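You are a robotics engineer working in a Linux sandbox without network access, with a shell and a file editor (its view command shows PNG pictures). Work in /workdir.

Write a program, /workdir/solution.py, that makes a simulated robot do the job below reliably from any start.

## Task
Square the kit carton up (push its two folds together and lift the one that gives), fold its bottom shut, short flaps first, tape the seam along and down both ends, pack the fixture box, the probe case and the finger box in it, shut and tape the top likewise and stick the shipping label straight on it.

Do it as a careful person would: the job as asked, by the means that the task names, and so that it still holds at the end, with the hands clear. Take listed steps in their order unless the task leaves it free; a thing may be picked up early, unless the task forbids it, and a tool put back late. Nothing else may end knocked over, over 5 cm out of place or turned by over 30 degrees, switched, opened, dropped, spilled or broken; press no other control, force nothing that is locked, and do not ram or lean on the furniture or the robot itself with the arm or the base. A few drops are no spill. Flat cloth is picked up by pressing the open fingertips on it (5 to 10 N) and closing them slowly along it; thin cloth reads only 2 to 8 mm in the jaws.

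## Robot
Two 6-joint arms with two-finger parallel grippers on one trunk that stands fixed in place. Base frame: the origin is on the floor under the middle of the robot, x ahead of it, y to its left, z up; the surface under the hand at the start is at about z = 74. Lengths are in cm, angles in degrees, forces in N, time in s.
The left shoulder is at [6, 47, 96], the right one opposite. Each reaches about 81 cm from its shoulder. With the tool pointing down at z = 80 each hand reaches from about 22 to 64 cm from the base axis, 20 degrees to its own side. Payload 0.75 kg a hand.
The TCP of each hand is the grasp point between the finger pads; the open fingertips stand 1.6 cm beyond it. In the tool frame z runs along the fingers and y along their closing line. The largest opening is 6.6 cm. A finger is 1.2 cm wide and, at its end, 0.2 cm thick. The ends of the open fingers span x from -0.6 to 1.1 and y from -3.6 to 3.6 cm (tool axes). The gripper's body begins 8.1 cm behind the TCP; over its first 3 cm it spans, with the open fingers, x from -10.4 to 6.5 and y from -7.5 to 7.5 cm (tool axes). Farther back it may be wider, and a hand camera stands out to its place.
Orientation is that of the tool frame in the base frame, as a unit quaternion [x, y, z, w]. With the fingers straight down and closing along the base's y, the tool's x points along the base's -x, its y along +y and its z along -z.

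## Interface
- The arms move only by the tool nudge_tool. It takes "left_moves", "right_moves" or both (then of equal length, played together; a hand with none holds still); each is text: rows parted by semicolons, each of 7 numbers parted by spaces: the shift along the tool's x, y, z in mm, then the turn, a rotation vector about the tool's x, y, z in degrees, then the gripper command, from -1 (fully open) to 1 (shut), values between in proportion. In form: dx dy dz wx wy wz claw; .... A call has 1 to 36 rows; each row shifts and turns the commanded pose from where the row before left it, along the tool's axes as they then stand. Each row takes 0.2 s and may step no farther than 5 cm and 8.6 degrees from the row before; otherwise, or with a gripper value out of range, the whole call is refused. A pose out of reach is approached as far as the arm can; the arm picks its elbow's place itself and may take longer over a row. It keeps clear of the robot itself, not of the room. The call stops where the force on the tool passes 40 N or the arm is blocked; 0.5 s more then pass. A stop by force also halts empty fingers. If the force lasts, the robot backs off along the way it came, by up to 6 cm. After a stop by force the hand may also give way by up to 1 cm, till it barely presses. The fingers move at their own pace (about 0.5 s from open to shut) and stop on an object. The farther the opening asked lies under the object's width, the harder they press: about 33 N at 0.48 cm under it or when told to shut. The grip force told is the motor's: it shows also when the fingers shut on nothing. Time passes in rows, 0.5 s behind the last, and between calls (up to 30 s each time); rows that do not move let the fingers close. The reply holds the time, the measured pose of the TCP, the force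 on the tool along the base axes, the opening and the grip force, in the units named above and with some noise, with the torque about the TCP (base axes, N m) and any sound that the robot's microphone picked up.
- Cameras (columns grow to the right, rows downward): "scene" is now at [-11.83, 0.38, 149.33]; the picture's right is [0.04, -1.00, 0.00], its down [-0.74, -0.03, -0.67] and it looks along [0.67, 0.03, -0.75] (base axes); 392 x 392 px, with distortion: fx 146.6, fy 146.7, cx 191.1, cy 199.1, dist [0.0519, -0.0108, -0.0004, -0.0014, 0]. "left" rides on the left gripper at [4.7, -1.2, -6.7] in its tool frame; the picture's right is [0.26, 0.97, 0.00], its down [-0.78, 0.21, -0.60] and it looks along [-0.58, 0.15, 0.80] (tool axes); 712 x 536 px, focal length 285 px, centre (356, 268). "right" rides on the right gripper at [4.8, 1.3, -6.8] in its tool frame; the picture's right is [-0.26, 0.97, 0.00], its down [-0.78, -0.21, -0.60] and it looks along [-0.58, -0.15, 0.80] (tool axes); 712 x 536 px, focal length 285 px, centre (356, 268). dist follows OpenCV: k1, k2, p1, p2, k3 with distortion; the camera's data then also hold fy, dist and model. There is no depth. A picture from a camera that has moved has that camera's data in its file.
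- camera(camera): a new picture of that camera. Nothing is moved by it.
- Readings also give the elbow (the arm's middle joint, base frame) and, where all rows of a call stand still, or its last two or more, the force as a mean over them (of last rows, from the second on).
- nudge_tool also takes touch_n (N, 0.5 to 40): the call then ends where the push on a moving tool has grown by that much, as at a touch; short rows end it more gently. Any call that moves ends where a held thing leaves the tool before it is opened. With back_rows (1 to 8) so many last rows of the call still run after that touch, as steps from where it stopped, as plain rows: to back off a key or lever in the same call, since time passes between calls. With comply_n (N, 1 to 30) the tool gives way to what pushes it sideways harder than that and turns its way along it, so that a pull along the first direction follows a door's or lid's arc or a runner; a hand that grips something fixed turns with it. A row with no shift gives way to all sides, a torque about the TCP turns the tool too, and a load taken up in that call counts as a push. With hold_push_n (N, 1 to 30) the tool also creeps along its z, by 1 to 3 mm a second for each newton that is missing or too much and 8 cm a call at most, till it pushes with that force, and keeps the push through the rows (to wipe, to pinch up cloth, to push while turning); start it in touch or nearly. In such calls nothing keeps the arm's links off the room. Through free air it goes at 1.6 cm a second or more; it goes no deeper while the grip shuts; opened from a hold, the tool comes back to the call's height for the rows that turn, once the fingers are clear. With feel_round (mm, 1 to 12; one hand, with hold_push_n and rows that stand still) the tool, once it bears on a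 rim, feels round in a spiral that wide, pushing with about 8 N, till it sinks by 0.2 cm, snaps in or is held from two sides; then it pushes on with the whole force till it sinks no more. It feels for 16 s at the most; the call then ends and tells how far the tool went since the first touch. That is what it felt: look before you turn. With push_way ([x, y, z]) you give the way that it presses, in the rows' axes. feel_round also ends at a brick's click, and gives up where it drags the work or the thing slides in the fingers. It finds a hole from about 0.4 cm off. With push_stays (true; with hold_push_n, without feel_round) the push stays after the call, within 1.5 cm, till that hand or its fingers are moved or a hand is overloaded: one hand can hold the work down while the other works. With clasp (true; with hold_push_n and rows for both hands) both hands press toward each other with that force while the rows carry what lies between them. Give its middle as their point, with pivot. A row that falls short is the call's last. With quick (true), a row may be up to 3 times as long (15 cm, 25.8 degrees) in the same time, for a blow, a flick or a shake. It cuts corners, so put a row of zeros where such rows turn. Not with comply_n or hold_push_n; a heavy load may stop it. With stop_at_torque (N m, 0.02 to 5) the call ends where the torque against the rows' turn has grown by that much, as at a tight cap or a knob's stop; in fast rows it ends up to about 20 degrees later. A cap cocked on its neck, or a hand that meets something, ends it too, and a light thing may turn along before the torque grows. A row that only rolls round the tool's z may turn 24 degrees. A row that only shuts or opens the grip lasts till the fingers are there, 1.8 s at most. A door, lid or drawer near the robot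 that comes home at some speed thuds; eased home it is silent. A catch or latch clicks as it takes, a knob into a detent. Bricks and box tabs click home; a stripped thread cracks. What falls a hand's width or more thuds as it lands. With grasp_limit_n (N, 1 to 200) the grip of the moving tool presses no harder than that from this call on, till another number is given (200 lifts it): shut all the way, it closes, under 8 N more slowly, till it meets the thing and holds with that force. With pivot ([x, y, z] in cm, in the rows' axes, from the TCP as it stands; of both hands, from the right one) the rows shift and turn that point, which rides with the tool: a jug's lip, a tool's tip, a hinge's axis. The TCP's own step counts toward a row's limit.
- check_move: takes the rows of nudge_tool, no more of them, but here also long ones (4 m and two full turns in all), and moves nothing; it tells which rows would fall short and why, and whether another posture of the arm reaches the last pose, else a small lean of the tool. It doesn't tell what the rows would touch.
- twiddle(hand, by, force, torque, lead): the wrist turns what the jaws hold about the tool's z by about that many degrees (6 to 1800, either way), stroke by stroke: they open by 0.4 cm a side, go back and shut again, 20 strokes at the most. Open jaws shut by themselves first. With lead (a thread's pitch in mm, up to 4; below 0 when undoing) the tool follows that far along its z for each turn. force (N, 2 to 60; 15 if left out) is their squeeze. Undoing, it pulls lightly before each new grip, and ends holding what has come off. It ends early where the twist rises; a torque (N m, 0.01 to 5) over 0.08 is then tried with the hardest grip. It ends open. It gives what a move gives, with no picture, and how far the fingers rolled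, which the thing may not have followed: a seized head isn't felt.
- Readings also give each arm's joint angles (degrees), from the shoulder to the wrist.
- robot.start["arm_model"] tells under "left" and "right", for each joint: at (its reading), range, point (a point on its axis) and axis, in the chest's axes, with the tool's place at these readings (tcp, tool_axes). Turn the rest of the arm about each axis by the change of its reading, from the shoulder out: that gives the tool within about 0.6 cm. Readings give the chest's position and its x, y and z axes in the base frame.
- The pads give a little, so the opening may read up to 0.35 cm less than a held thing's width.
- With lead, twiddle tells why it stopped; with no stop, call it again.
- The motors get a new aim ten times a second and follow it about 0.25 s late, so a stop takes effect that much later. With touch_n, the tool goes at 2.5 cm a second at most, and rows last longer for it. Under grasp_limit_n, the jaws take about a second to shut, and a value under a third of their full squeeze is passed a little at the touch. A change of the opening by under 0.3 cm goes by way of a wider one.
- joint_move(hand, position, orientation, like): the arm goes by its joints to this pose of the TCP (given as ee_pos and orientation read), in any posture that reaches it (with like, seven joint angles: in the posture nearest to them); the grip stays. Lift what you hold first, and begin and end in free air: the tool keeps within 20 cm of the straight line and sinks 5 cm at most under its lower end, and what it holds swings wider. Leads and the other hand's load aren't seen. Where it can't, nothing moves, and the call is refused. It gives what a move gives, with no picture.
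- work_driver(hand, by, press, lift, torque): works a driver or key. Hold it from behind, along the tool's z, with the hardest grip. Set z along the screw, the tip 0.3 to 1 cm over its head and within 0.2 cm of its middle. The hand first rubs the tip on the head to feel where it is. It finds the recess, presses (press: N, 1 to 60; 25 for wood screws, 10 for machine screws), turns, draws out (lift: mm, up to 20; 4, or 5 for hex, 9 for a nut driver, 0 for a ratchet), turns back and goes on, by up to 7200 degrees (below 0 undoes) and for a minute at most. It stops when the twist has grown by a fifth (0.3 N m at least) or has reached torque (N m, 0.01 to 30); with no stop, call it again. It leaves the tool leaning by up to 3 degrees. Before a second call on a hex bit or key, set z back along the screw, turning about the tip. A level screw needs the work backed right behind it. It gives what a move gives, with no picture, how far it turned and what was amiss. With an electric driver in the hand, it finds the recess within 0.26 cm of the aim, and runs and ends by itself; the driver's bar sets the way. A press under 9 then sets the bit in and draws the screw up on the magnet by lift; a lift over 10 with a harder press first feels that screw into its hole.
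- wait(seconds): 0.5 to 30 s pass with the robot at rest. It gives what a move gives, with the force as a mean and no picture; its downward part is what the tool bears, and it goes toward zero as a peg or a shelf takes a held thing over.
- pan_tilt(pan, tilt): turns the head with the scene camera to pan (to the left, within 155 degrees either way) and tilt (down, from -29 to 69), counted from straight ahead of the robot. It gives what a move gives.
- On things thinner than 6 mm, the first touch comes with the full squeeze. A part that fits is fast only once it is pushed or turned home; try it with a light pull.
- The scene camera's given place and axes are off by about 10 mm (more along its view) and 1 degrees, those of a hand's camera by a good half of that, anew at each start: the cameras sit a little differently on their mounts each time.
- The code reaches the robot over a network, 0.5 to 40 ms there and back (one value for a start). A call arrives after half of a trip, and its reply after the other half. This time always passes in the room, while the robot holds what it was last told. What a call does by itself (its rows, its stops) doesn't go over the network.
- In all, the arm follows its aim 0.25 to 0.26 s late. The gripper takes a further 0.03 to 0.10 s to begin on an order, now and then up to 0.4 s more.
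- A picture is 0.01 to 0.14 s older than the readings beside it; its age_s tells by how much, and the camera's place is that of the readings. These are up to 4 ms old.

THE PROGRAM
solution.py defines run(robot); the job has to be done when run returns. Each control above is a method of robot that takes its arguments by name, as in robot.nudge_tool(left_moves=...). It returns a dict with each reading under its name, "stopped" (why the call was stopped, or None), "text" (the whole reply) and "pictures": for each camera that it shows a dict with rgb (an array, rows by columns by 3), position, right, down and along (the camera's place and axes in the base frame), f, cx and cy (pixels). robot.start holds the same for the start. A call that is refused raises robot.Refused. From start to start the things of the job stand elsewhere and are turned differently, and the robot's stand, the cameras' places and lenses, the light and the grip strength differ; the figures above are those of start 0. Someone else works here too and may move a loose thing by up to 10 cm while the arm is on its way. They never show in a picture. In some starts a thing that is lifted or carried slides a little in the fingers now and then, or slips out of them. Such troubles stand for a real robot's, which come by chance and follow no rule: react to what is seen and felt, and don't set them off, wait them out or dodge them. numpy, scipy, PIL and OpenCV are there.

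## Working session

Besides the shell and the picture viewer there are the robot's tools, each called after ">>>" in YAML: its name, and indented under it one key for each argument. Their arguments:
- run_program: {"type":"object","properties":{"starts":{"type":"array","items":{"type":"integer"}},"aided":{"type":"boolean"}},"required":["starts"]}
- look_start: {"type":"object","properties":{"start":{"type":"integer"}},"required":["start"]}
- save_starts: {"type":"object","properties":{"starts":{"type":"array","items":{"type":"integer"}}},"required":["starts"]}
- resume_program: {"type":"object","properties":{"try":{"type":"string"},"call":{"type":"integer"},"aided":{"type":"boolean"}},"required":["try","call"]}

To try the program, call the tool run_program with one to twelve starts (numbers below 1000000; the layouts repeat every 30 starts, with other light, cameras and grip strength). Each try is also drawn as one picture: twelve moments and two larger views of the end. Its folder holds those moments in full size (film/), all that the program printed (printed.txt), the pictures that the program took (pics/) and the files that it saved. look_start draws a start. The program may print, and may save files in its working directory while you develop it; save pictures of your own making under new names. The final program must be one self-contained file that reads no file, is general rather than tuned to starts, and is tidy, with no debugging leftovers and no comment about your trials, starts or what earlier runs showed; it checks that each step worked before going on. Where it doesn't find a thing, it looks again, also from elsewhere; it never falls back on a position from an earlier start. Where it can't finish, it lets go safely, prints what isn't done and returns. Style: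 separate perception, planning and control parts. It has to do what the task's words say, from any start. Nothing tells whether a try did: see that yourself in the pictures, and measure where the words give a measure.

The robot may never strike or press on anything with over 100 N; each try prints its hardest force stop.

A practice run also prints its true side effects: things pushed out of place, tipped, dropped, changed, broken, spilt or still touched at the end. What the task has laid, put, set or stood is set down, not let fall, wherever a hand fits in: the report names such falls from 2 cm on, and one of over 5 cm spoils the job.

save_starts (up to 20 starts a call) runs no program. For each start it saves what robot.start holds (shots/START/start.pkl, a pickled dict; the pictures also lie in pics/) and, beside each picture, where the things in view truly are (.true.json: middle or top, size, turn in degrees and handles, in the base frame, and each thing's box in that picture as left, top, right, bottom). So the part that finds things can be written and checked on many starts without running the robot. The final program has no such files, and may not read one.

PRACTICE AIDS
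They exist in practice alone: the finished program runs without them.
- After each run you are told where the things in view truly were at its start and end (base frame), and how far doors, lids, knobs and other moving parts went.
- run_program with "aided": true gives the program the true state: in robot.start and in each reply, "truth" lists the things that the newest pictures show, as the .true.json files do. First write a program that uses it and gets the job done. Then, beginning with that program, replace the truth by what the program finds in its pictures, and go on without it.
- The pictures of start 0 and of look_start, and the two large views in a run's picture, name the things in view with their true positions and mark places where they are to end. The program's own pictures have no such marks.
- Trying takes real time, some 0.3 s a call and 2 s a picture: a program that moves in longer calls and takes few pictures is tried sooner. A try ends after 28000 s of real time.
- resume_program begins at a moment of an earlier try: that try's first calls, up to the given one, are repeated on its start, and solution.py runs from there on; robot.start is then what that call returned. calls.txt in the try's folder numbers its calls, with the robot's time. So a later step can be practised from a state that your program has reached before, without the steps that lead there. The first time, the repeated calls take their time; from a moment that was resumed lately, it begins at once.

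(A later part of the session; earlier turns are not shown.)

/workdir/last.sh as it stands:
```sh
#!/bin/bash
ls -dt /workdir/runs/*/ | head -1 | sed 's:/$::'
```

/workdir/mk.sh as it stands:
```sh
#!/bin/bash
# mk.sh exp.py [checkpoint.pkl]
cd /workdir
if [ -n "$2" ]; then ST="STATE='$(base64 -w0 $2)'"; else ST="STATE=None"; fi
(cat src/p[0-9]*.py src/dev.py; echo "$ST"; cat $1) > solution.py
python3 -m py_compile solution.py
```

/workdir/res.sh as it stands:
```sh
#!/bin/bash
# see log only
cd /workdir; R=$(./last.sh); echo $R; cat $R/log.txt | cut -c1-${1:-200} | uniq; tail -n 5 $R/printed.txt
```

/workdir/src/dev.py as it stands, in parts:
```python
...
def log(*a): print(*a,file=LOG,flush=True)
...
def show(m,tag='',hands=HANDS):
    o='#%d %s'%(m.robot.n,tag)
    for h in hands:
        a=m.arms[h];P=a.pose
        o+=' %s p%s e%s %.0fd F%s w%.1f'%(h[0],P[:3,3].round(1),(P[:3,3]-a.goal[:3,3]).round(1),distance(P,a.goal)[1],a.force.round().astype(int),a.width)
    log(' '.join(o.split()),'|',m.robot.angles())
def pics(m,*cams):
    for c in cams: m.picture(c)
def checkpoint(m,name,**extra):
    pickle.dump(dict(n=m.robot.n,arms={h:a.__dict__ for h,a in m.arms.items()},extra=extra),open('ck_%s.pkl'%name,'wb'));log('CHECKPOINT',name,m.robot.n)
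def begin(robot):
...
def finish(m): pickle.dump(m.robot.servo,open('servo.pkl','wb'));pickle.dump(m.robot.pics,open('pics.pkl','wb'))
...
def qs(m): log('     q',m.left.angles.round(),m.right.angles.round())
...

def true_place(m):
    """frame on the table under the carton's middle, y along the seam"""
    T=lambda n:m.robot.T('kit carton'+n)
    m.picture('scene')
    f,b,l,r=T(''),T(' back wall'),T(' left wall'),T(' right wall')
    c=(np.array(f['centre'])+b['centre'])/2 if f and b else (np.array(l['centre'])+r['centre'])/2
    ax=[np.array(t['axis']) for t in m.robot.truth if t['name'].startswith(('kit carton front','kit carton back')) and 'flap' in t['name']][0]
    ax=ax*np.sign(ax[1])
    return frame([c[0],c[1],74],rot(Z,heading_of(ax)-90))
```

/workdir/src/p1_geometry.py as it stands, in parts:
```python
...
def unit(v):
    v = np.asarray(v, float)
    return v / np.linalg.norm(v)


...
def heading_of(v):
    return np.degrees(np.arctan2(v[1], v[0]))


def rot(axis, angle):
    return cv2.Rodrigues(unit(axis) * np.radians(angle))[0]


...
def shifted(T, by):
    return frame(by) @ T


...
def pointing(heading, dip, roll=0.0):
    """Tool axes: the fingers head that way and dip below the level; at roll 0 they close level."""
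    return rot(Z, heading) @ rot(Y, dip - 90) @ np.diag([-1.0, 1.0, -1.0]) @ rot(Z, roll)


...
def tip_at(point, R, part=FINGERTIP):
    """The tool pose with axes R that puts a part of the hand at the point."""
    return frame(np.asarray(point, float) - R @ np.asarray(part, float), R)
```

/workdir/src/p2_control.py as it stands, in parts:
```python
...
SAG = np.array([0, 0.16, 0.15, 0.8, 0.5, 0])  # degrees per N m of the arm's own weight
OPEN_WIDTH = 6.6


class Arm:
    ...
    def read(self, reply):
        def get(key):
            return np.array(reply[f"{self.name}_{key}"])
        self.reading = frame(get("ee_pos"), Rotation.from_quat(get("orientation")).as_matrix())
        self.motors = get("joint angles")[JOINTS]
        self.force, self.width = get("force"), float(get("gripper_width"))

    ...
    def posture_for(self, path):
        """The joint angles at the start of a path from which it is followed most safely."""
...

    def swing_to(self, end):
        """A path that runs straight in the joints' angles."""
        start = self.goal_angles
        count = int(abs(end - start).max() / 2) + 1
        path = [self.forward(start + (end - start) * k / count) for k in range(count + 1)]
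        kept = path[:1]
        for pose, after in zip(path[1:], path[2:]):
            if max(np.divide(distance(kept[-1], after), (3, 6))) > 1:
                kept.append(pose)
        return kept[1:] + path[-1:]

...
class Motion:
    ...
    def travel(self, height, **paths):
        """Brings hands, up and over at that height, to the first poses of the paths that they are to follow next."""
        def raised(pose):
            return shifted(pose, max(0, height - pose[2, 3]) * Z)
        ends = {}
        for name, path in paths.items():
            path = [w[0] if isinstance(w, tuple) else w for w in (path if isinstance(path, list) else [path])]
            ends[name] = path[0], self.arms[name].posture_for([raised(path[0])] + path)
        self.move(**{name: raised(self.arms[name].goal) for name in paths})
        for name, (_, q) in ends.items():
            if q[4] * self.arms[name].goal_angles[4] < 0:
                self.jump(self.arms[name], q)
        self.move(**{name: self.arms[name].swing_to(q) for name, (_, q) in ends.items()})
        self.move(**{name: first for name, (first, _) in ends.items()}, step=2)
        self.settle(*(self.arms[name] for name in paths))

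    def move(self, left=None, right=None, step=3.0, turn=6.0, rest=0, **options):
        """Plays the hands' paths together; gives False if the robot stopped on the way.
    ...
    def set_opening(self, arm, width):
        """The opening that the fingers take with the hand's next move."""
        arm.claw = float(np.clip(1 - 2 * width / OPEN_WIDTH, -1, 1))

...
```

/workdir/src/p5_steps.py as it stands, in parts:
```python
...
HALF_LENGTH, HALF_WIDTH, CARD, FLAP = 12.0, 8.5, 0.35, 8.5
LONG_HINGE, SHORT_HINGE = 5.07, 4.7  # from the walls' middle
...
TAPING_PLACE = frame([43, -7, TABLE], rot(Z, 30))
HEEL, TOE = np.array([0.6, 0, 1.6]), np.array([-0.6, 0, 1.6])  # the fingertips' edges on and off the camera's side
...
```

```bash
cd /workdir && ls runs/032_start0 runs/032_start0/pics runs/031_start0 && cat runs/032_start0/log.txt | cut -c1-260 && cat shots/0/pics/000_scene.true.json | head -c 6000
```

```text
runs/031_start0:
calls.txt
ck_f.pkl
ck_g.pkl
film
film.png
log.txt
pics
pics.pkl
printed.txt
servo.pkl
solution.py

runs/032_start0:
calls.txt
ck_h.pkl
ck_i.pkl
film
film.png
log.txt
pics
pics.pkl
printed.txt
servo.pkl
solution.py

runs/032_start0/pics:
054_right.json
054_right.png
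055_scene.json
055_scene.png
076_scene.json
076_scene.png
079_scene.json
079_scene.png
080_left.json
080_left.png
081_right.json
081_right.png
   AUDIT #45 right margin 2 at [   5.   27.   75. -117. -103.  121.] step 4
     q [35. 23. 78. 22. 65. 29.] [20. 14. 92. 26. 67. 10.]
CHECKPOINT h 52
#53 a30 l p[44.6 7.8 96.7] e[ 0.1 0.4 -0.1] 0d F[-8 10 1] w6.6 r p[ 45.5 -19.9 96.9] e[ 0.4 -0.3 0.1] 1d F[-6 -6 2] w6.6 | bb=-5.2 bt=1.7 lb=7.9 lw=81.1 rb=41.6 c[36.5, -6.8, 87.6] y-88 t90
#54 a60 l p[45.8 6.8 94.9] e[ 1.2 1.4 -0.2] 2d F[-7 14 3] w6.5 r p[ 46.1 -18.9 95.2] e[ 1.1 -1.2 0.1] 2d F[-4 -9 5] w6.5 | bb=-6.2 bt=3.0 lb=12.7 lw=84.9 rb=64.5 c[37.3, -8.4, 87.6] y-87 t90
#55 a90 l p[46.4 6. 93.7] e[1.8 1.4 1.1] 3d F[-1 10 14] w6.6 r p[ 46.7 -18.7 94.5] e[ 1.6 -2. 1.9] 3d F[ -3 -13 26] w6.6 | bb=-6.1 bt=7.0 fb=-0.6 ft=-3.7 lb=39.0 lw=85.8 rb=70.3 c[37.9, -8.6, 87.6] y-87 t90
#56 a110 l p[46.8 5.6 93.2] e[2.2 0.9 2.2] 5d F[10 -2 23] w6.6 r p[ 47.1 -18.8 94.1] e[ 2.1 -1.8 3.2] 5d F[ -3 -12 32] w6.6 | bb=-7.3 bt=9.8 fb=-2.3 ft=-6.5 lb=55.0 lw=85.8 rb=72.6 c[38.4, -8.6, 87.6] y-87 t90
#57 a130 l p[46.8 6. 92.8] e[2.3 0.5 3.3] 5d F[-3 5 22] w6.6 r p[ 47.3 -18.8 93.8] e[ 2.3 -1.1 4.2] 7d F[-4 -9 35] w6.6 | bb=-9.9 bt=11.1 fb=-3.0 ft=-7.7 lb=59.7 lw=85.8 rb=76.2 c[38.6, -8.6, 87.6] y-87 t90
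#58 a150 l p[44.6 6.8 88.9] e[0.1 0.2 0.1] 0d F[-4 0 4] w6.6 r p[ 45.3 -19.6 88.6] e[ 0.2 -0.7 -0.3] 1d F[-5 0 2] w6.6 | bb=-0.6 fb=-1.4 ft=2.4 lb=169.9 lw=86.6 rb=138.6 c[36.5, -7.9, 87.6] y-87 t90
#59 a170 l p[44.4 8.4 88.2] e[-0.1 0.2 -0.2] 1d F[ 7 -14 2] w6.6 r p[ 45.1 -20.8 88. ] e[-0. -0.4 -0.5] 1d F[ 7 10 -1] w6.6 | bb=-0.6 fb=-1.4 ft=1.2 lb=172.0 lw=79.1 rb=172.0 c[36.4, -5.2, 87.9] y-87 t90
#61 rel l p[44.6 5.7 94.8] e[-0. 0.1 -0.6] 1d F[ 8 -7 0] w6.6 r p[ 45.1 -17.7 95.3] e[ 0.1 0. -0.1] 0d F[ 1 1 -4] w6.6 | fb=-1.4 ft=1.2 lb=171.4 lw=74.9 rb=171.5 c[36.1, -3.8, 87.6] y-86 t90
#62 up l p[ 44.6 9.7 102.7] e[ 0. 0.1 -0.7] 1d F[-1 0 -4] w6.6 r p[ 45.2 -21.8 103.2] e[ 0.2 -0. -0.1] 0d F[ 0 0 -4] w6.6 | fb=-1.4 ft=1.2 lb=171.4 lw=74.9 rb=171.5 c[36.1, -3.8, 87.6] y-86 t90
CHECKPOINT i 65
{"time_s": 0.0, "things": [{"name": "kit carton", "centre": [48.0, 3.5, 74.2], "size": [24.0, 10.1, 0.4], "yaw": -90.0, "tilt": 0, "foot_top_z": [74.0, 74.3]}, {"name": "fixture box", "centre": [37.5, 27.2, 76.2], "size": [9.5, 5.5, 4.5], "yaw": -162.0, "tilt": 0, "foot_top_z": [74.0, 78.5], "box": [148, 212, 160, 231]}, {"name": "kit carton inside", "top": [43.5, 3.5, 82.8], "size": [22.8, 15.8], "yaw": -90.0}, {"name": "probe case", "centre": [48.6, 27.9, 75.4], "size": [10.5, 4.2, 2.8], "yaw": -80.0, "tilt": 0, "foot_top_z": [74.0, 76.8], "box": [149, 204, 166, 213]}, {"name": "finger box", "centre": [35.8, -29.9, 75.7], "size": [8.0, 5.0, 3.4], "yaw": -81.0, "tilt": 0, "foot_top_z": [74.0, 77.4], "box": [242, 222, 260, 235]}, {"name": "shipping label", "centre": [60.7, 31.7, 81.5], "size": [7.6, 11.4, 0.0], "yaw": -107.0, "tilt": 0, "foot_top_z": [81.4, 81.6], "box": [146, 189, 153, 195]}, {"name": "kit carton back bottom flap", "centre": [38.6, -13.5, 75.2], "handles": [[35.1,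 -17.4, 75.2]], "moves": "turns", "axis": [0.0, -1.0, 0.0], "pivot": [42.9, -13.5, 75.2], "now": 0.0, "shut_open": [90.0, 0.0], "box": [202, 217, 242, 230]}, {"name": "kit carton back wall", "centre": [48.0, -13.5, 75.2], "moves": "turns", "axis": [-1.0, 0.0, 0.0], "pivot": [48.0, -25.5, 75.0], "now": 178.0, "shut_open": [90.0, 0.0], "box": [201, 205, 241, 218]}, {"name": "kit carton front bottom flap", "centre": [38.6, 3.5, 74.2], "handles": [[35.1, 7.4, 74.2]], "moves": "turns", "axis": [0.0, 1.0, 0.0], "pivot": [42.9, 3.5, 74.2], "now": 0.0, "shut_open": [90.0, 0.0], "box": [174, 217, 213, 230]}, {"name": "kit carton left bottom flap", "centre": [39.0, 7.0, 74.9], "handles": [[35.5, 4.3, 75.0]], "moves": "turns", "axis": [0.0, -1.0, 0.03], "pivot": [43.3, 7.0, 74.9], "now": 0.0, "shut_open": [90.0, 0.0], "box": [174, 216, 201, 229]}, {"name": "kit carton left wall", "centre": [48.0, 7.0, 74.9], "moves": "turns", "axis": [-1.0, 0.0, 0.0], "pivot": [48.0, -1.5, 75.0], "now": 2.0, "shut_open": [90.0, 0.0], "box": [174, 205, 201, 216]}, {"name": "kit carton back top flap", "centre": [57.4, -13.5, 75.2], "handles": [[60.9, -13.5, 75.2]], "moves": "turns", "axis": [0.0, 1.0, 0.0], "pivot": [53.1, -13.5, 75.2], "now": 0.0, "shut_open": [90.0, 0.0], "box": [202, 195, 237, 205]}, {"name": "label feeder", "centre": [63.2, 30.9, 77.7], "size": [12.0, 11.8, 7.5], "yaw": -107.0, "tilt": 0, "foot_top_z": [74.0, 81.5], "box": [145, 181, 169, 200]}, {"name": "kit carton left top flap", "centre": [57.0, 7.0, 74.9], "handles": [[60.5, 7.0, 74.9]], "moves": "turns", "axis": [0.0, 1.0, -0.03], "pivot": [52.7, 7.0, 74.9], "now": 0.0, "shut_open": [90.0, 0.0], "box": [178, 196, 201, 205]}, {"name": "kit carton front top flap", "centre": [57.4, 3.5, 74.2], "handles": [[60.9, 3.5, 74.2]], "moves":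 "turns", "axis": [0.0, -1.0, 0.0], "pivot": [53.1, 3.5, 74.2], "now": 0.0, "shut_open": [90.0, 0.0]}, {"name": "red tape gun", "centre": [51.6, -42.4, 76.9], "size": [30.7, 12.5, 5.8], "yaw": 26.0, "tilt": 0, "foot_top_z": [74.0, 79.8], "handles": [[43.9, -48.0, 76.9]], "box": [251, 186, 290, 227]}]}
```

View /workdir/start0/pics/000_scene.png

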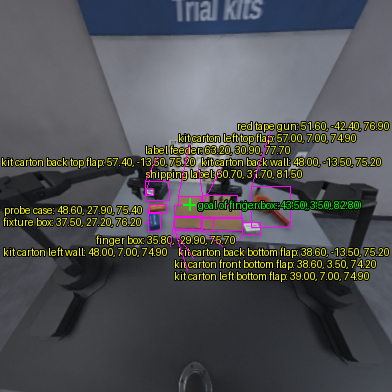

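```bash
cd /workdir && ls runs/032_start0/film && python3 tile.py v/a.png 3 0.8 runs/032_start0/pics/054_right.png runs/032_start0/pics/080_left.png runs/032_start0/pics/081_right.png && python3 -c "
from PIL import Image
im=Image.open('runs/032_start0/film.png');print(im.size)"; cat tile.py lib.py dry.py
```

```text
00_0s.png
01_12s.png
02_19s.png
03_35s.png
04_49s.png
05_61s.png
06_67s.png
07_78s.png
08_90s.png
09_103s.png
10_106s.png
11_110s.png
(1280, 1000)
import sys,cv2,numpy as np
# usage: tile.py out cols scale files...   (hand pictures are turned upright)
out,cols,sc=sys.argv[1],int(sys.argv[2]),float(sys.argv[3])
ims=[]
for f in sys.argv[4:]:
    im=cv2.imread(f)
    if im is None: print('missing',f); continue
    if ('left' in f or 'right' in f) and im.shape[:2]==(536,712): im=im[::-1,::-1]
    elif 'scene' in f and im.shape[0]==392: im=cv2.resize(im[60:330,16:376],(712,536),interpolation=cv2.INTER_CUBIC)
    im=cv2.resize(im,None,fx=sc,fy=sc,interpolation=cv2.INTER_CUBIC if sc>1 else cv2.INTER_AREA)
    cv2.putText(im,f.split('/')[-1][:-4],(4,16),0,0.5,(0,255,255),1)
    ims.append(im)
h=max(i.shape[0] for i in ims);w=max(i.shape[1] for i in ims)
ims=[cv2.copyMakeBorder(i,0,h-i.shape[0],0,w-i.shape[1],0) for i in ims]
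while len(ims)%cols: ims.append(np.zeros_like(ims[0]))
cv2.imwrite(out,np.vstack([np.hstack(ims[i:i+cols]) for i in range(0,len(ims),cols)]))
import glob,pickle
for f in sorted(glob.glob('/workdir/src/p[0-9]*.py')): exec(compile(open(f).read(),f,'exec'),globals())
np.set_printoptions(precision=2,suppress=True,linewidth=200)
DQ0=dict(right=[-1.67,0.03,-0.07,3.68,1.2,0.72],left=[0,0.89,-1.31,-0.74,2.22,-0.14])
CAM0=dict(right=[0.08,0.02,-0.12,0.2,0.53,0.62],left=[-0.39,0.36,-1.55,-0.11,0.26,0.12])
def start(n=0): return pickle.load(open('/workdir/shots/%d/start.pkl'%n,'rb'))
def last(): 
    import os;return max(glob.glob('/workdir/runs/*/'),key=os.path.getmtime).rstrip('/')
def views(run):
    st=start(0);A={h:Arm(h,st) for h in HANDS};o=[]
    for h,a in A.items(): a.offset=np.array(DQ0[h]);a.mount=twist(CAM0[h])
    for p in pickle.load(open(run+'/pics.pkl','rb')):
        a=A.get(p['cam'])
        if a: a.motors=p['motors'][p['cam']]
        v=View(p['pic'],a);v.info=p;o.append(v)
    return o
def grid(im,hx,hy,k):
    im=im[::-1].copy()
    for x in range(-int(hx),int(hx)+1):
        c=int(round((x+hx)*k));im[::4,c]=(0,255,255) if x%5==0 else (0,110,110)
        if x%5==0: cv2.putText(im,str(x),(c+2,12),0,.45,(255,255,0),1)
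    for y in range(-int(hy),int(hy)+1):
        r=int(round((hy-y)*k));im[r,::4]=(0,255,255) if y%5==0 else (0,110,110)
        if y%5==0: cv2.putText(im,str(y),(2,r-2),0,.45,(255,255,0),1)
    return im
def save(im,name='a'): cv2.imwrite('/workdir/v/%s.png'%name,np.ascontiguousarray(im[...,::-1]))
def gamma(im,g=.7): return (255*(im/255.)**g).astype(np.uint8)
# dry run of solution.py with an ideal robot (start given), prints log
import sys,os,pickle,json,glob,numpy as np
n=int(sys.argv[1]) if len(sys.argv)>1 else 0
os.makedirs('/tmp/dry',exist_ok=True);os.chdir('/tmp/dry')
g={};exec(compile(open('/workdir/solution.py').read(),'solution.py','exec'),g)
st=pickle.load(open('/workdir/shots/%d/start.pkl'%n,'rb'));D={}
for f in glob.glob('/workdir/shots/%d/pics/*.true.json'%n):
    d=json.load(open(f));D.update({t['name']:t for t in (d if isinstance(d,list) else d['things'])})
st['truth']=list(D.values())
M=[]
class Fake:
    Refused=RuntimeError;start=st
    def __getattr__(s,name):
        def f(**k):
            r=dict(st,text='',stopped=None)
            m=sys._getframe(1).f_locals['s'].m
            if m and name!='joint_move':
                for h,a in m.arms.items():
                    q=a.goal_angles-a.offset;T=a.forward(q)
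                    r[h+'_ee_pos']=T[:3,3];r[h+'_orientation']=g['Rotation'].from_matrix(T[:3,:3]).as_quat();r[h+'_joint angles']=np.insert(q,2,0);r[h+'_gripper_width']=(1-a.claw)*3.3
            return r
        return f
g['run'](Fake());print(''.join(l.split('|')[0].rstrip()[:170]+'\n' for l in open('log.txt') if l.startswith(('   AUDIT','     q')) or len(sys.argv)>2))
```

View /workdir/runs/032_start0/film.png

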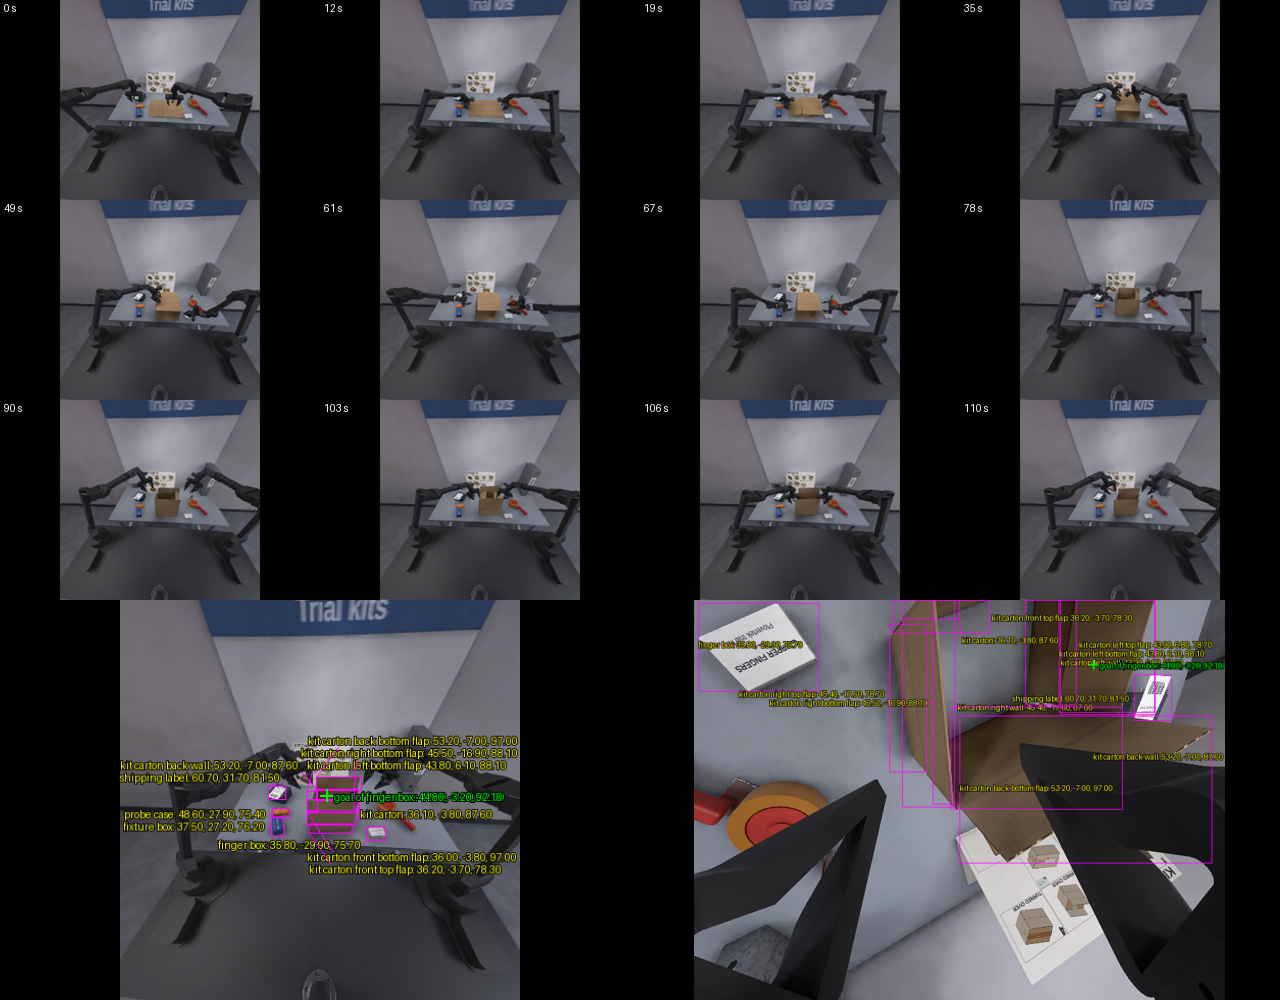

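```bash
cd /workdir && cat > src/e13.py <<'EOF'
def run(robot):
    m=begin(robot);L,R=m.left,m.right
    P=true_place(m);H=FLAP+LONG_HINGE+SHORT_HINGE
    def hands(lean,d,w=6.6,gap=0,f=3):
        return [(P@tip_at([0,side*(12+CARD+gap),H-d],rot(X,-side*lean)@pointing(0,90),[0,side*w/2,1.6]),P[:3,:3]@[0,-side*f*(gap==0),0]) for side in (1,-1)]
    def go(*st,**k): m.move(*map(list,zip(*st)),**k)
    def opening(w):
        for a in (L,R): m.set_opening(a,w)
    st=[hands(45,1.5,gap=6.5),hands(45,1.5),hands(25,1.5),hands(25,3),hands(25,5.8)]
    m.move(shifted(L.goal,[0,5,0]),shifted(R.goal,[0,-5,0]))
    l,r=map(list,zip(*st))
    m.travel(95,left=l,right=r);qs(m);checkpoint(m,'h')
    go(hands(45,1.5,gap=2),step=.7);show(m,'gap2')
    go(st[1],step=.7);show(m,'in')
    go(st[2],step=.7,turn=3);show(m,'25')
    go(st[3],step=.7,turn=3);show(m,'d3')
    go(st[4],step=.7);show(m,'d5.8');checkpoint(m,'j')
    go(hands(45,1.5,f=1),step=.7,turn=3);show(m,'rel')
    for w in (4.5,3.5,2.8,2.2):
        go(hands(25,3),hands(25,5.8),step=.7,turn=3)
        opening(w);go(hands(25,5.8,w,f=1),step=.7,rest=2);show(m,'w%.1f'%w)
        opening(6.6);go(hands(25,5.8,f=1),hands(25,3,f=1),hands(45,1.5,f=1),step=.7,turn=3);show(m,'  rel');checkpoint(m,'w%d'%(10*w))
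    go(hands(45,1.5,gap=6.5),step=1.5);show(m,'off')
    pics(m,'scene')
    finish(m)
EOF
./mk.sh src/e13.py runs/031_start0/ck_g.pkl && python3 dry.py 0 2>&1 | tail
```

```text
   AUDIT #45 right margin 8 at [   3.   35.   84. -121.  -97.  105.] step 3
     q [26. 27. 86. 50. 56.  1.] [ 14.  21.  95.  51.  62. -11.]
```

>>> resume_program:
  try: "031_start0"
  call: 42
  aided: true

```text
start 0: the program ran to its end; ended at 132 s after 27 calls; force stops 0; side effects: none; picture: runs/033_start0/film.png
truly, at the start (base frame, cm): kit carton middle [48.0, 3.5, 74.2], turned -90.0 degrees; fixture box middle [37.5, 27.2, 76.2], turned -162.0 degrees; kit carton inside top [43.5, 3.5, 82.8], turned -90.0 degrees; probe case middle [48.6, 27.9, 75.4], turned -80.0 degrees; finger box middle [35.8, -29.9, 75.7], turned -81.0 degrees; shipping label middle [60.7, 31.7, 81.5], turned -107.0 degrees; kit carton back bottom flap middle [38.6, -13.5, 75.2], turned to 0.0 degrees (shut 90.0, open 0.0); kit carton back wall middle [48.0, -13.5, 75.2], turned to 178.0 degrees (shut 90.0, open 0.0); kit carton front bottom flap middle [38.6, 3.5, 74.2], turned to 0.0 degrees (shut 90.0, open 0.0); kit carton left bottom flap middle [39.0, 7.0, 74.9], turned to 0.0 degrees (shut 90.0, open 0.0); kit carton left wall middle [48.0, 7.0, 74.9], turned to 2.0 degrees (shut 90.0, open 0.0); kit carton back top flap middle [57.4, -13.5, 75.2], turned to 0.0 degrees (shut 90.0, open 0.0); label feeder middle [63.2, 30.9, 77.7], turned -107.0 degrees; kit carton left top flap middle [57.0, 7.0, 74.9], turned to 0.0 degrees (shut 90.0, open 0.0); kit carton front top flap middle [57.4, 3.5, 74.2], turned to 0.0 degrees (shut 90.0, open 0.0); red tape gun middle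 [51.6, -42.4, 76.9], turned 26.0 degrees
truly, at the end (base frame, cm): kit carton middle [35.6, -6.3, 87.6], turned -87.0 degrees; fixture box middle [37.5, 27.2, 76.2], turned -162.0 degrees; kit carton inside top [44.3, -5.8, 92.1], turned -87.0 degrees; probe case middle [48.6, 27.9, 75.4], turned -80.0 degrees; finger box middle [35.8, -29.9, 75.7], turned -81.0 degrees; shipping label middle [60.7, 31.7, 81.5], turned -107.0 degrees; kit carton right wall middle [44.9, -18.3, 87.6], turned to 87.6 degrees (shut 90.0, open 0.0); kit carton left wall middle [43.7, 6.0, 87.6], turned to 87.6 degrees (shut 90.0, open 0.0); kit carton right bottom flap middle [44.9, -14.2, 91.0], turned to 107.6 degrees (shut 90.0, open 0.0); kit carton left bottom flap middle [43.8, 1.9, 91.0], turned to 107.4 degrees (shut 90.0, open 0.0); kit carton right top flap middle [44.9, -18.3, 78.7], turned to -0.0 degrees (shut 90.0, open 0.0); kit carton left top flap middle [43.7, 6.0, 78.7], turned to 0.0 degrees (shut 90.0, open 0.0); kit carton back bottom flap middle [53.1, -6.1, 97.0], turned to -1.1 degrees (shut 90.0, open 0.0); kit carton front bottom flap middle [35.6, -6.3, 97.0], turned to -1.2 degrees (shut 90.0, open 0.0); kit carton back wall middle [53.0, -6.1, 87.6], turned to 92.4 degrees (shut 90.0, open 0.0); kit carton back top flap middle [53.0, -6.1, 78.3], turned to 0.8 degrees (shut 90.0, open 0.0)
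truly, parts that move: kit carton back bottom flap turns from 90 (shut) to 0 (open) degrees: 0 at the start, -4.5 to 0 on the way, -1.1 at the end; kit carton back wall turns from 90 (shut) to 0 (open) degrees: 178 at the start, 92.3 to 178 on the way, 92.4 at the end; kit carton front bottom flap turns from 90 (shut) to 0 (open) degrees: 0 at the start, -1.6 to 0.1 on the way, -1.2 at the end; kit carton left bottom flap turns from 90 (shut) to 0 (open) degrees: 0 at the start, 0 to 150.5 on the way, 107.4 at the end; kit carton left wall turns from 90 (shut) to 0 (open) degrees: 2 at the start, 2 to 87.7 on the way, 87.6 at the end; kit carton back top flap turns from 90 (shut) to 0 (open) degrees: 0 at the start, -0.5 to 3.3 on the way, 0.8 at the end; kit carton left top flap turns from 90 (shut) to 0 (open) degrees: 0 at the start, 0 to 0 on the way, 0 at the end; kit carton front top flap turns from 90 (shut) to 0 (open) degrees: 0 at the start, -2.7 to 1.3 on the way, 1.1 at the end
```

```bash
cd /workdir && ./res.sh 260
```

```text
/workdir/runs/033_start0
   AUDIT #45 right margin 8 at [   3.   35.   84. -121.  -97.  105.] step 3
     q [29. 22. 94. 52. 51.  0.] [ 13.  17. 103.  52.  62. -15.]
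CHECKPOINT h 49
#50 gap2 l p[45.4 8. 94.3] e[0.9 1. 0. ] 1d F[-6 11 2] w6.6 r p[ 45.9 -20.4 94.3] e[ 0.8 -1.1 0.1] 2d F[-5 -8 0] w6.5 | bb=-4.5 bt=2.1 lb=9.2 lw=82.1 rb=42.2 c[37.1, -6.5, 87.6] y-88 t90
#51 in l p[46.1 6.7 94.1] e[ 1.5 1.6 -0.1] 2d F[-7 16 0] w6.5 r p[ 46.3 -19. 94.5] e[ 1.3 -1.7 0.2] 3d F[ -6 -14 4] w6.6 | bb=-4.0 bt=3.3 lb=22.7 lw=84.8 rb=55.2 c[37.8, -7.5, 87.6] y-88 t90
#52 25 l p[45.5 4.5 94.3] e[0.9 0.6 0.7] 2d F[-7 12 2] w6.5 r p[ 45.9 -17.1 94. ] e[ 0.9 -0.9 0.4] 2d F[ -6 -12 4] w6.6 | bb=-2.5 fb=-1.0 ft=0.8 lb=66.0 lw=87.2 rb=75.4 c[37.5, -7.0, 87.6] y-88 t90
#53 d3 l p[45.7 4.3 93.5] e[1.1 0.3 1.3] 2d F[3 5 9] w6.6 r p[ 46.1 -17. 93.6] e[ 1.1 -0.8 1.5] 3d F[ 0 -10 17] w6.6 | bb=-2.2 fb=-1.6 lb=75.9 lw=87.4 rb=78.2 c[37.7, -6.9, 87.6] y-88 t90
#54 d5.8 l p[45.2 3.8 90.7] e[ 0.6 -0.1 1.4] 2d F[ 2 3 11] w6.6 r p[ 45.7 -16.3 90.3] e[ 0.7 -0.2 1. ] 2d F[ 2 -5 10] w6.6 | bb=-1.4 fb=-1.4 lb=105.1 lw=87.7 rb=110.4 c[37.4, -6.4, 87.6] y-87 t90
CHECKPOINT j 54
#55 rel l p[44.6 5.1 93.9] e[-0. 0.1 -0.4] 0d F[ 8 -6 -1] w6.6 r p[ 44.8 -17.1 94.1] e[-0.2 0.2 -0.1] 0d F[7 3 0] w6.6 | bb=-1.4 fb=-1.4 ft=1.3 lb=69.6 lw=87.1 rb=58.8 c[36.6, -6.0, 87.6] y-87 t90
   #57 ! stopped in row 4 (left hand): the held thing left the tool; the commanded pose is now the measured one
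#57 w4.5 l p[45.1 5.1 89.7] e[0. 0. 0.] 0d F[-6 5 0] w4.5 r p[ 45.3 -17.2 89.4] e[0. 0. 0.] 0d F[0 1 1] w4.5 | bb=-1.4 fb=-1.4 lb=132.0 lw=87.0 rb=132.3 c[37.2, -6.2, 87.6] y-87 t90
#58 rel l p[44.9 5. 95.3] e[ 0.4 -0.1 1. ] 2d F[ 8 -5 -1] w6.6 r p[ 45.2 -17.3 95. ] e[ 0.2 -0.1 0.7] 1d F[ 7 2 -2] w6.6 | bb=-1.4 fb=-1.3 lb=69.7 lw=87.7 rb=95.2 c[37.0, -6.3, 87.7] y-87 t90
CHECKPOINT w45 58
   #60 ! stopped in row 4 (left hand): the held thing left the tool; the commanded pose is now the measured one
#60 w3.5 l p[45.9 5.1 91.4] e[0. 0. 0.] 0d F[-7 6 2] w3.8 r p[ 45.9 -18. 90.2] e[0. 0. 0.] 0d F[-6 -4 2] w3.5 | bb=-1.3 fb=-1.3 lb=117.4 lw=87.5 rb=135.9 c[37.5, -6.5, 87.6] y-87 t90
#61 rel l p[45.1 5. 94.8] e[ 0.5 -0. 0.6] 1d F[ 8 -4 -2] w6.6 r p[ 45.5 -17.2 94.9] e[0.4 0. 0.7] 1d F[ 6 2 -2] w6.6 | bb=-1.3 fb=-1.3 lb=69.7 lw=87.7 rb=93.5 c[36.9, -6.2, 87.9] y-87 t91
CHECKPOINT w35 61
   #63 ! stopped in row 4 (left hand): the held thing left the tool; the commanded pose is now the measured one
#63 w2.8 l p[45.9 5.5 91. ] e[0. 0. 0.] 0d F[-6 6 0] w3.1 r p[ 46.1 -18.1 90.2] e[0. 0. 0.] 0d F[-5 -4 -1] w2.4 | bb=-1.3 fb=-1.2 lb=129.7 lw=87.1 rb=150.7 c[37.6, -6.1, 87.7] y-87 t90
#64 rel l p[45.3 5.1 94.8] e[0.7 0.1 0.5] 1d F[ 7 -4 0] w6.6 r p[ 45.4 -17.1 95.1] e[0.4 0.1 0.8] 1d F[ 7 1 -1] w6.6 | bb=-1.3 fb=-1.2 lb=94.0 lw=87.7 rb=95.2 c[37.1, -6.1, 90.2] y-87 t99
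CHECKPOINT w28 64
   #66 ! stopped in row 5 (left hand): the held thing left the tool; the commanded pose is now the measured one
#66 w2.2 l p[46. 5.9 90.6] e[0. 0. 0.] 0d F[-6 3 0] w2.2 r p[ 46.2 -18.2 90.3] e[0. 0. 0.] 0d F[-5 -3 0] w2.3 | bb=-1.3 fb=-1.2 ft=0.8 lb=150.5 lw=85.4 rb=151.3 c[38.1, -6.2, 87.7] y-86 t90
#67 rel l p[45. 5. 95.2] e[ 0.4 -0. 0.9] 1d F[ 8 -4 0] w6.6 r p[ 45.4 -17.2 94.9] e[0.4 0. 0.7] 1d F[ 7 2 -2] w6.6 | bb=-1.3 fb=-1.2 ft=0.8 lb=107.4 lw=87.6 rb=107.6 c[37.3, -6.3, 90.2] y-87 t99
CHECKPOINT w22 67
#68 off l p[44.8 11.4 95.2] e[ 0.4 -0.2 1. ] 2d F[ 7 -5 0] w6.5 r p[ 45.5 -23.7 95.1] e[0.3 0. 0.8] 2d F[ 7 2 -1] w6.6 | bb=-1.1 bt=0.8 fb=-1.2 ft=1.1 lb=107.4 lw=87.6 rb=107.6 c[35.6, -6.3, 87.6] y-87 t90
```

```bash
cd /workdir
cat > src/e13.py <<'EOF'
def run(robot):
    m=begin(robot);L,R=m.left,m.right
    P=true_place(m);H=FLAP+LONG_HINGE+SHORT_HINGE;skew=-2.5
    def outside(lean,d,gap=0,f=0,P=P,down=0):
        return [(P@tip_at([side*skew,side*(12+CARD+gap),H-d],rot(X,-side*lean)@pointing(0,90),[0,side*3.3,1.6]),P[:3,:3]@[-side*f*skew/12.35,-side*f,-down]) for side in (1,-1)]
    def inside(lean,f):
        return [(P@tip_at([side*skew,side*(12-CARD),H],rot(X,-side*lean)@pointing(0,90),[0,-side*3.3,-3.2]),P[:3,:3]@[0,side*f,0]) for side in (1,-1)]
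    def go(*st,**k): m.move(*map(list,zip(*st)),**k)
    st=[outside(45,1.5,6.5),outside(45,1.5,2,5),outside(45,1.5,0,8),outside(30,1.8,0,5,down=3),outside(30,5.8,0.3,0,down=5),inside(21,8)]
    m.move(shifted(L.goal,[0,5,0]),shifted(R.goal,[0,-5,0]))
    l,r=map(list,zip(*st))
    m.travel(95,left=l,right=r);qs(m);checkpoint(m,'h')
    for k,s in enumerate(st[1:]): go(s,step=.7,turn=3);show(m,'s%d'%k)
    checkpoint(m,'j')
    go(outside(30,5.8,1.2),outside(30,1.5,1.2),step=.8,turn=3);show(m,'up')
    for f in (3,6,9,12):
        go(outside(30,1.5,0,f,down=1),step=.4,rest=2);show(m,'f%d'%f)
    checkpoint(m,'k')
    go(outside(30,1.5,0,5),outside(30,1.3,0,5,TAPING_PLACE),step=.8,turn=3);show(m,'drag');qs(m)
    go(outside(30,1.5,0.5,0,TAPING_PLACE),outside(35,1.5,2,0,TAPING_PLACE),outside(35,-3,6,0,TAPING_PLACE),step=.8,turn=3);show(m,'off')
    pics(m,'scene');checkpoint(m,'l')
    finish(m)
EOF
./mk.sh src/e13.py runs/031_start0/ck_g.pkl && python3 dry.py 0 2>&1 | tail
```

```text
   AUDIT #45 right margin 8 at [   3.   35.   84. -121.  -97.  105.] step 3
     q [27. 23. 92. 51. 54. -1.] [13. 25. 88. 50. 64. -9.]
     q [57. 22. 88.  3. 40. 85.] [26. 43. 52. 30. 88. -6.]
```

>>> resume_program:
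  try: "031_start0"
  call: 42
  aided: true

```text
start 0: the program ran to its end; ended at 114 s after 22 calls; force stops 0; side effects: none; picture: runs/034_start0/film.png
truly, at the start (base frame, cm): kit carton middle [48.0, 3.5, 74.2], turned -90.0 degrees; fixture box middle [37.5, 27.2, 76.2], turned -162.0 degrees; kit carton inside top [43.5, 3.5, 82.8], turned -90.0 degrees; probe case middle [48.6, 27.9, 75.4], turned -80.0 degrees; finger box middle [35.8, -29.9, 75.7], turned -81.0 degrees; shipping label middle [60.7, 31.7, 81.5], turned -107.0 degrees; kit carton back bottom flap middle [38.6, -13.5, 75.2], turned to 0.0 degrees (shut 90.0, open 0.0); kit carton back wall middle [48.0, -13.5, 75.2], turned to 178.0 degrees (shut 90.0, open 0.0); kit carton front bottom flap middle [38.6, 3.5, 74.2], turned to 0.0 degrees (shut 90.0, open 0.0); kit carton left bottom flap middle [39.0, 7.0, 74.9], turned to 0.0 degrees (shut 90.0, open 0.0); kit carton left wall middle [48.0, 7.0, 74.9], turned to 2.0 degrees (shut 90.0, open 0.0); kit carton back top flap middle [57.4, -13.5, 75.2], turned to 0.0 degrees (shut 90.0, open 0.0); label feeder middle [63.2, 30.9, 77.7], turned -107.0 degrees; kit carton left top flap middle [57.0, 7.0, 74.9], turned to 0.0 degrees (shut 90.0, open 0.0); kit carton front top flap middle [57.4, 3.5, 74.2], turned to 0.0 degrees (shut 90.0, open 0.0); red tape gun middle [51.6, -42.4, 76.9], turned 26.0 degrees
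truly, at the end (base frame, cm): kit carton middle [36.5, -10.7, 87.6], turned -59.0 degrees; fixture box middle [37.5, 27.2, 76.2], turned -162.0 degrees; kit carton inside top [43.9, -6.3, 92.1], turned -59.0 degrees; probe case middle [48.6, 27.9, 75.4], turned -80.0 degrees; finger box middle [35.8, -29.9, 75.7], turned -81.0 degrees; kit carton right bottom flap middle [48.3, -13.3, 93.1], turned to 80.0 degrees (shut 90.0, open 0.0); kit carton left bottom flap middle [39.9, 0.1, 92.5], turned to 88.0 degrees (shut 90.0, open 0.0); kit carton right wall middle [50.3, -17.0, 87.6], turned to 87.7 degrees (shut 90.0, open 0.0); kit carton left wall middle [37.9, 3.9, 87.6], turned to 87.7 degrees (shut 90.0, open 0.0); kit carton front bottom flap middle [36.4, -10.8, 97.0], turned to -1.3 degrees (shut 90.0, open 0.0); kit carton back bottom flap middle [51.8, -2.3, 97.0], turned to -1.3 degrees (shut 90.0, open 0.0); kit carton left top flap middle [37.9, 3.9, 78.7], turned to 0.0 degrees (shut 90.0, open 0.0); kit carton right top flap middle [50.3, -17.0, 78.7], turned to -0.0 degrees (shut 90.0, open 0.0); kit carton back wall middle [51.7, -2.4, 87.6], turned to 92.3 degrees (shut 90.0, open 0.0); kit carton front top flap middle [36.5, -10.7, 78.3], turned to 0.7 degrees (shut 90.0, open 0.0); kit carton back top flap middle [51.6, -2.4, 78.3], turned to 0.8 degrees (shut 90.0, open 0.0)
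truly, parts that move: kit carton back bottom flap turns from 90 (shut) to 0 (open) degrees: 0 at the start, -3.2 to 0 on the way, -1.3 at the end; kit carton back wall turns from 90 (shut) to 0 (open) degrees: 178 at the start, 87.9 to 178 on the way, 92.3 at the end; kit carton front bottom flap turns from 90 (shut) to 0 (open) degrees: 0 at the start, -1.3 to 0.1 on the way, -1.3 at the end; kit carton left bottom flap turns from 90 (shut) to 0 (open) degrees: 0 at the start, 0 to 165.9 on the way, 88 at the end; kit carton left wall turns from 90 (shut) to 0 (open) degrees: 2 at the start, 2 to 92.1 on the way, 87.7 at the end; kit carton back top flap turns from 90 (shut) to 0 (open) degrees: 0 at the start, -0.5 to 1.4 on the way, 0.8 at the end; kit carton left top flap turns from 90 (shut) to 0 (open) degrees: 0 at the start, 0 to 0 on the way, 0 at the end; kit carton front top flap turns from 90 (shut) to 0 (open) degrees: 0 at the start, 0 to 1.5 on the way, 0.7 at the end
```

```bash
cd /workdir && ./res.sh 260
```

```text
/workdir/runs/034_start0
   AUDIT #45 right margin 8 at [   3.   35.   84. -121.  -97.  105.] step 3
     q [ 31.  18. 100.  53.  48.  -0.] [ 12.  21.  96.  51.  64. -13.]
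CHECKPOINT h 51
#52 s0 l p[42.3 7. 94.4] e[ 0.3 -0. 0.2] 1d F[-8 11 0] w6.6 r p[ 47.7 -19.3 94.5] e[ 0.2 -0.1 0.3] 1d F[-6 -9 1] w6.6 | bb=-1.5 bt=1.4 lb=10.3 lw=86.3 rb=54.4 c[37.2, -8.3, 87.7] y-85 t90
#53 s1 l p[42.9 5.3 94.7] e[0.8 0.3 0.5] 2d F[-7 10 -1] w6.5 r p[ 48.2 -17.9 94.5] e[ 0.6 -0.7 0.3] 1d F[ -3 -10 0] w6.6 | bb=-1.5 bt=1.2 lb=47.2 lw=88.3 rb=56.1 c[37.5, -7.3, 88.0] y-85 t90
#54 s2 l p[42.5 4. 94. ] e[ 0.4 -0.1 0.5] 1d F[-5 9 4] w6.6 r p[ 47.6 -16.3 93.6] e[0.1 0. 0.1] 1d F[-5 -9 3] w6.6 | bb=-1.5 bt=0.7 fb=-0.9 ft=0.6 lb=70.1 lw=87.3 rb=75.0 c[36.8, -6.6, 87.6] y-84 t90
#55 s3 l p[42. 4.7 89. ] e[-0.1 0.3 -0.5] 1d F[ 1 -1 6] w6.6 r p[ 47.3 -16.8 89.1] e[-0.2 -0.1 -0.4] 1d F[1 1 7] w6.6 | bb=-1.5 fb=-1.3 ft=1.5 lb=122.9 lw=87.5 rb=122.5 c[36.6, -6.6, 87.6] y-84 t90
#56 s4 l p[42. 7.7 87.6] e[-0.1 0.3 -0.5] 1d F[ 5 -13 -1] w6.6 r p[ 47. -19.5 87.7] e[-0.5 0.1 -0.4] 1d F[ 4 13 2] w6.6 | bb=-1.4 fb=-1.3 ft=1.4 lb=165.9 lw=85.4 rb=150.6 c[36.6, -6.5, 87.7] y-86 t90
CHECKPOINT j 56
#57 up l p[42.4 5.6 93.5] e[ 0.3 0.3 -0.3] 1d F[-1 1 -4] w6.6 r p[ 48. -18.1 93.6] e[ 0.4 -0.5 -0.2] 0d F[ 0 0 -4] w6.6 | bb=-1.3 fb=-1.3 ft=1.2 lb=111.7 lw=87.6 rb=112.0 c[37.0, -6.2, 87.6] y-88 t90
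#58 f3 l p[42.1 4.1 93.8] e[-0. -0.1 0. ] 0d F[-7 10 1] w6.6 r p[ 47.5 -16.3 93.8] e[ 0. -0. -0.] 0d F[-7 -8 0] w6.6 | bb=-1.3 fb=-1.3 lb=88.1 lw=87.7 rb=80.3 c[37.2, -6.1, 87.6] y-88 t90
#59 f6 l p[42.2 4. 93.8] e[ 0.1 -0.1 0. ] 0d F[-7 11 1] w6.6 r p[ 47.6 -16.3 93.8] e[ 0.1 0.1 -0. ] 0d F[ 2 -6 1] w6.6 | bb=-1.3 fb=-1.3 lb=88.0 lw=89.5 rb=80.1 c[37.3, -6.3, 87.7] y-88 t90
#60 f9 l p[42.3 3.9 93.9] e[ 0.2 -0.3 0.1] 1d F[-5 13 0] w6.6 r p[ 47.5 -16.2 93.8] e[ 0. 0.1 -0. ] 0d F[ 2 -7 2] w6.6 | bb=-1.3 fb=-1.3 lb=88.0 lw=92.1 rb=80.1 c[37.4, -6.6, 87.7] y-88 t90
#61 f12 l p[42.4 3.9 93.9] e[ 0.3 -0.3 0.1] 1d F[-5 14 1] w6.6 r p[ 47.5 -16.2 93.8] e[ 0. 0.1 -0. ] 1d F[ 2 -12 2] w6.6 | bb=-1.3 fb=-1.3 lb=88.0 lw=92.1 rb=80.1 c[37.4, -6.6, 87.7] y-88 t90
CHECKPOINT k 61
#62 drag l p[35.9 0.4 94. ] e[ 0.2 -0.2 0. ] 1d F[ 5 -5 0] w6.6 r p[ 50.3 -15. 94.1] e[-0.1 -0.3 0.1] 0d F[-7 -8 -2] w6.6 | bb=-1.3 bt=0.8 fb=-1.3 ft=0.7 lb=88.0 lw=90.3 rb=80.1 c[36.6, -11.1, 88.0] y-60 t91
     q [57. 22. 88.  3. 39. 85.] [25. 42. 53. 30. 88. -7.]
#63 off l p[32.5 6.1 98.3] e[-0.1 0. -0.2] 1d F[ 4 -6 -1] w6.6 r p[ 53.4 -20.2 98.6] e[-0. -0.2 0.2] 0d F[-14 -5 -2] w6.6 | bb=-1.3 bt=0.8 fb=-1.3 ft=0.7 lb=88.0 lw=87.7 rb=80.0 c[36.5, -10.7, 87.6] y-59 t90
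CHECKPOINT l 64
```

```bash
cd /workdir
cat > src/e14.py <<'EOF'
def run(robot):
    m=begin(robot);L,R=m.left,m.right
    P=true_place(m);H=FLAP+2*LONG_HINGE;log(P[:3,3],heading_of(P[:3,0]))
    def on_flap(side,b,r,y,gap):
        turn=rot(Y,-side*b)
        return [side*HALF_WIDTH,y,H]+turn@[side*(CARD+gap),0,r],P[:3,:3]@turn@(-side*X)*(gap==0)
    def near(b,gap=0,f=None):
        p,n=on_flap(-1,b,6.3,1.5,gap)
        return P@tip_at(p,pointing(0,50),TOE if b<50 else HEEL),n*(f or 2+3*b/90)
    def far(b,gap=0,f=None):
        p,n=on_flap(1,b,5.3,8.5,gap)
        return P@tip_at(p,pointing(-90,50),HEEL+[0,3.3,0]),n*(f or 2+4*b/90)
    l=[far(0,2)]+[far(b) for b in range(0,91,10)];r=[near(0,2)]+[near(b) for b in range(0,91,10)]
    m.travel(108,left=l,right=r);qs(m);show(m,'ready');checkpoint(m,'m')
    m.move([far(0),far(10),far(20)],[near(0),near(10),near(25)],step=.6);show(m,'20')
    m.move(None,[near(b) for b in (35,45,55)],step=.6);show(m,'55')
    m.move(None,[near(b) for b in (65,75,85,90)],step=.6);show(m,'90');pics(m,'scene')
    m.move([far(b) for b in (30,40,50)],near(90,f=8),step=.6);show(m,'50')
    m.move([far(b) for b in (60,70,80,90)],step=.6);show(m,'90')
    m.move(far(90,f=12),step=.6,rest=2);show(m,'press');pics(m,'scene','left','right')
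    m.go(R,[shifted(R.goal,3*Z),shifted(R.goal,[-2,-6,8])],step=1.5);show(m,'off');pics(m,'scene','right');checkpoint(m,'n')
    finish(m)
EOF
./mk.sh src/e14.py runs/034_start0/ck_l.pkl && cat > /tmp/fake_truth.py <<'EOF'
EOF
sed -i 's/^def true_place(m):/def true_place(m,dry=None):/; s/^    T=lambda n:m.robot.T(.kit carton.+n)$/    if type(m.robot.robot).__name__=="Fake": return dry if dry is not None else TAPING_PLACE\n&/' src/dev.py && ./mk.sh src/e14.py runs/034_start0/ck_l.pkl && python3 dry.py 0 2>&1 | tail
```

```text
   AUDIT #65 right margin -4 at [ 18.  56.  11.  38. 116.   4.] step 19
   AUDIT #66 right margin -4 at [ 18.  52.  11.  40. 119.   7.] step 8
     q [ 44.  20.  83.  17.  38. -26.] [ 63.  -3. 115. -35.  38.  55.]
   AUDIT #70 arms 3.4 apart
   AUDIT #72 arms 2.0 apart
   AUDIT #73 arms 1.4 apart
   AUDIT #74 arms 1.9 apart
   AUDIT #78 arms 1.9 apart
```

```bash
cd /workdir && python3 - <<'EOF'
import re
s=open('src/p2_control.py').read()
old=s[s.index("        def raised(pose):"):s.index("        for name, (_, q) in ends.items():\n            if q[4]")]
new='''        ends = {}
        for name, path in paths.items():
            arm = self.arms[name]
            path = [w[0] if isinstance(w, tuple) else w for w in (path if isinstance(path, list) else [path])]
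            ends[name] = path[0], arm.posture_for([arm.raised(path[0], height)] + path)
        self.move(**{name: self.arms[name].raised(self.arms[name].goal, height) for name in paths})
'''
s=s.replace(old,new)
s=s.replace('''    def swing_to(self, end):''','''    def raised(self, pose, height):
        """The pose lifted to at least that height, and drawn in if it would be out of reach there."""
        pose = shifted(pose, max(0, height - pose[2, 3]) * Z)
        wrist = pose[:3, 3] - self.hand_length * pose[:3, 2] - self.shoulder
        excess = np.linalg.norm(wrist[:2]) - np.sqrt(max(REACH ** 2 - wrist[2] ** 2, 0))
        return shifted(pose, -max(0, excess) * unit(wrist * [1, 1, 0]))

    def swing_to(self, end):''')
s=s.replace("OPEN_WIDTH = 6.6\n","OPEN_WIDTH = 6.6\nREACH = 58.5  # from shoulder to wrist, with the elbow still bent\n")
open('src/p2_control.py','w').write(s)
EOF
sed -i 's/on_flap(-1,b,6.3,1.5,gap)/on_flap(-1,b,6.3,0,gap)/; s/on_flap(1,b,5.3,8.5,gap)/on_flap(1,b,5.3,9,gap)/' src/e14.py; ./mk.sh src/e14.py runs/034_start0/ck_l.pkl && python3 dry.py 0 2>&1 | tail
```

```text
     q [ 44.  19.  85.  17.  38. -26.] [ 61.  -5. 117. -33.  37.  52.]
   AUDIT #72 arms 3.3 apart
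   AUDIT #73 arms 3.1 apart
   AUDIT #74 arms 3.6 apart
   AUDIT #78 arms 3.6 apart
```

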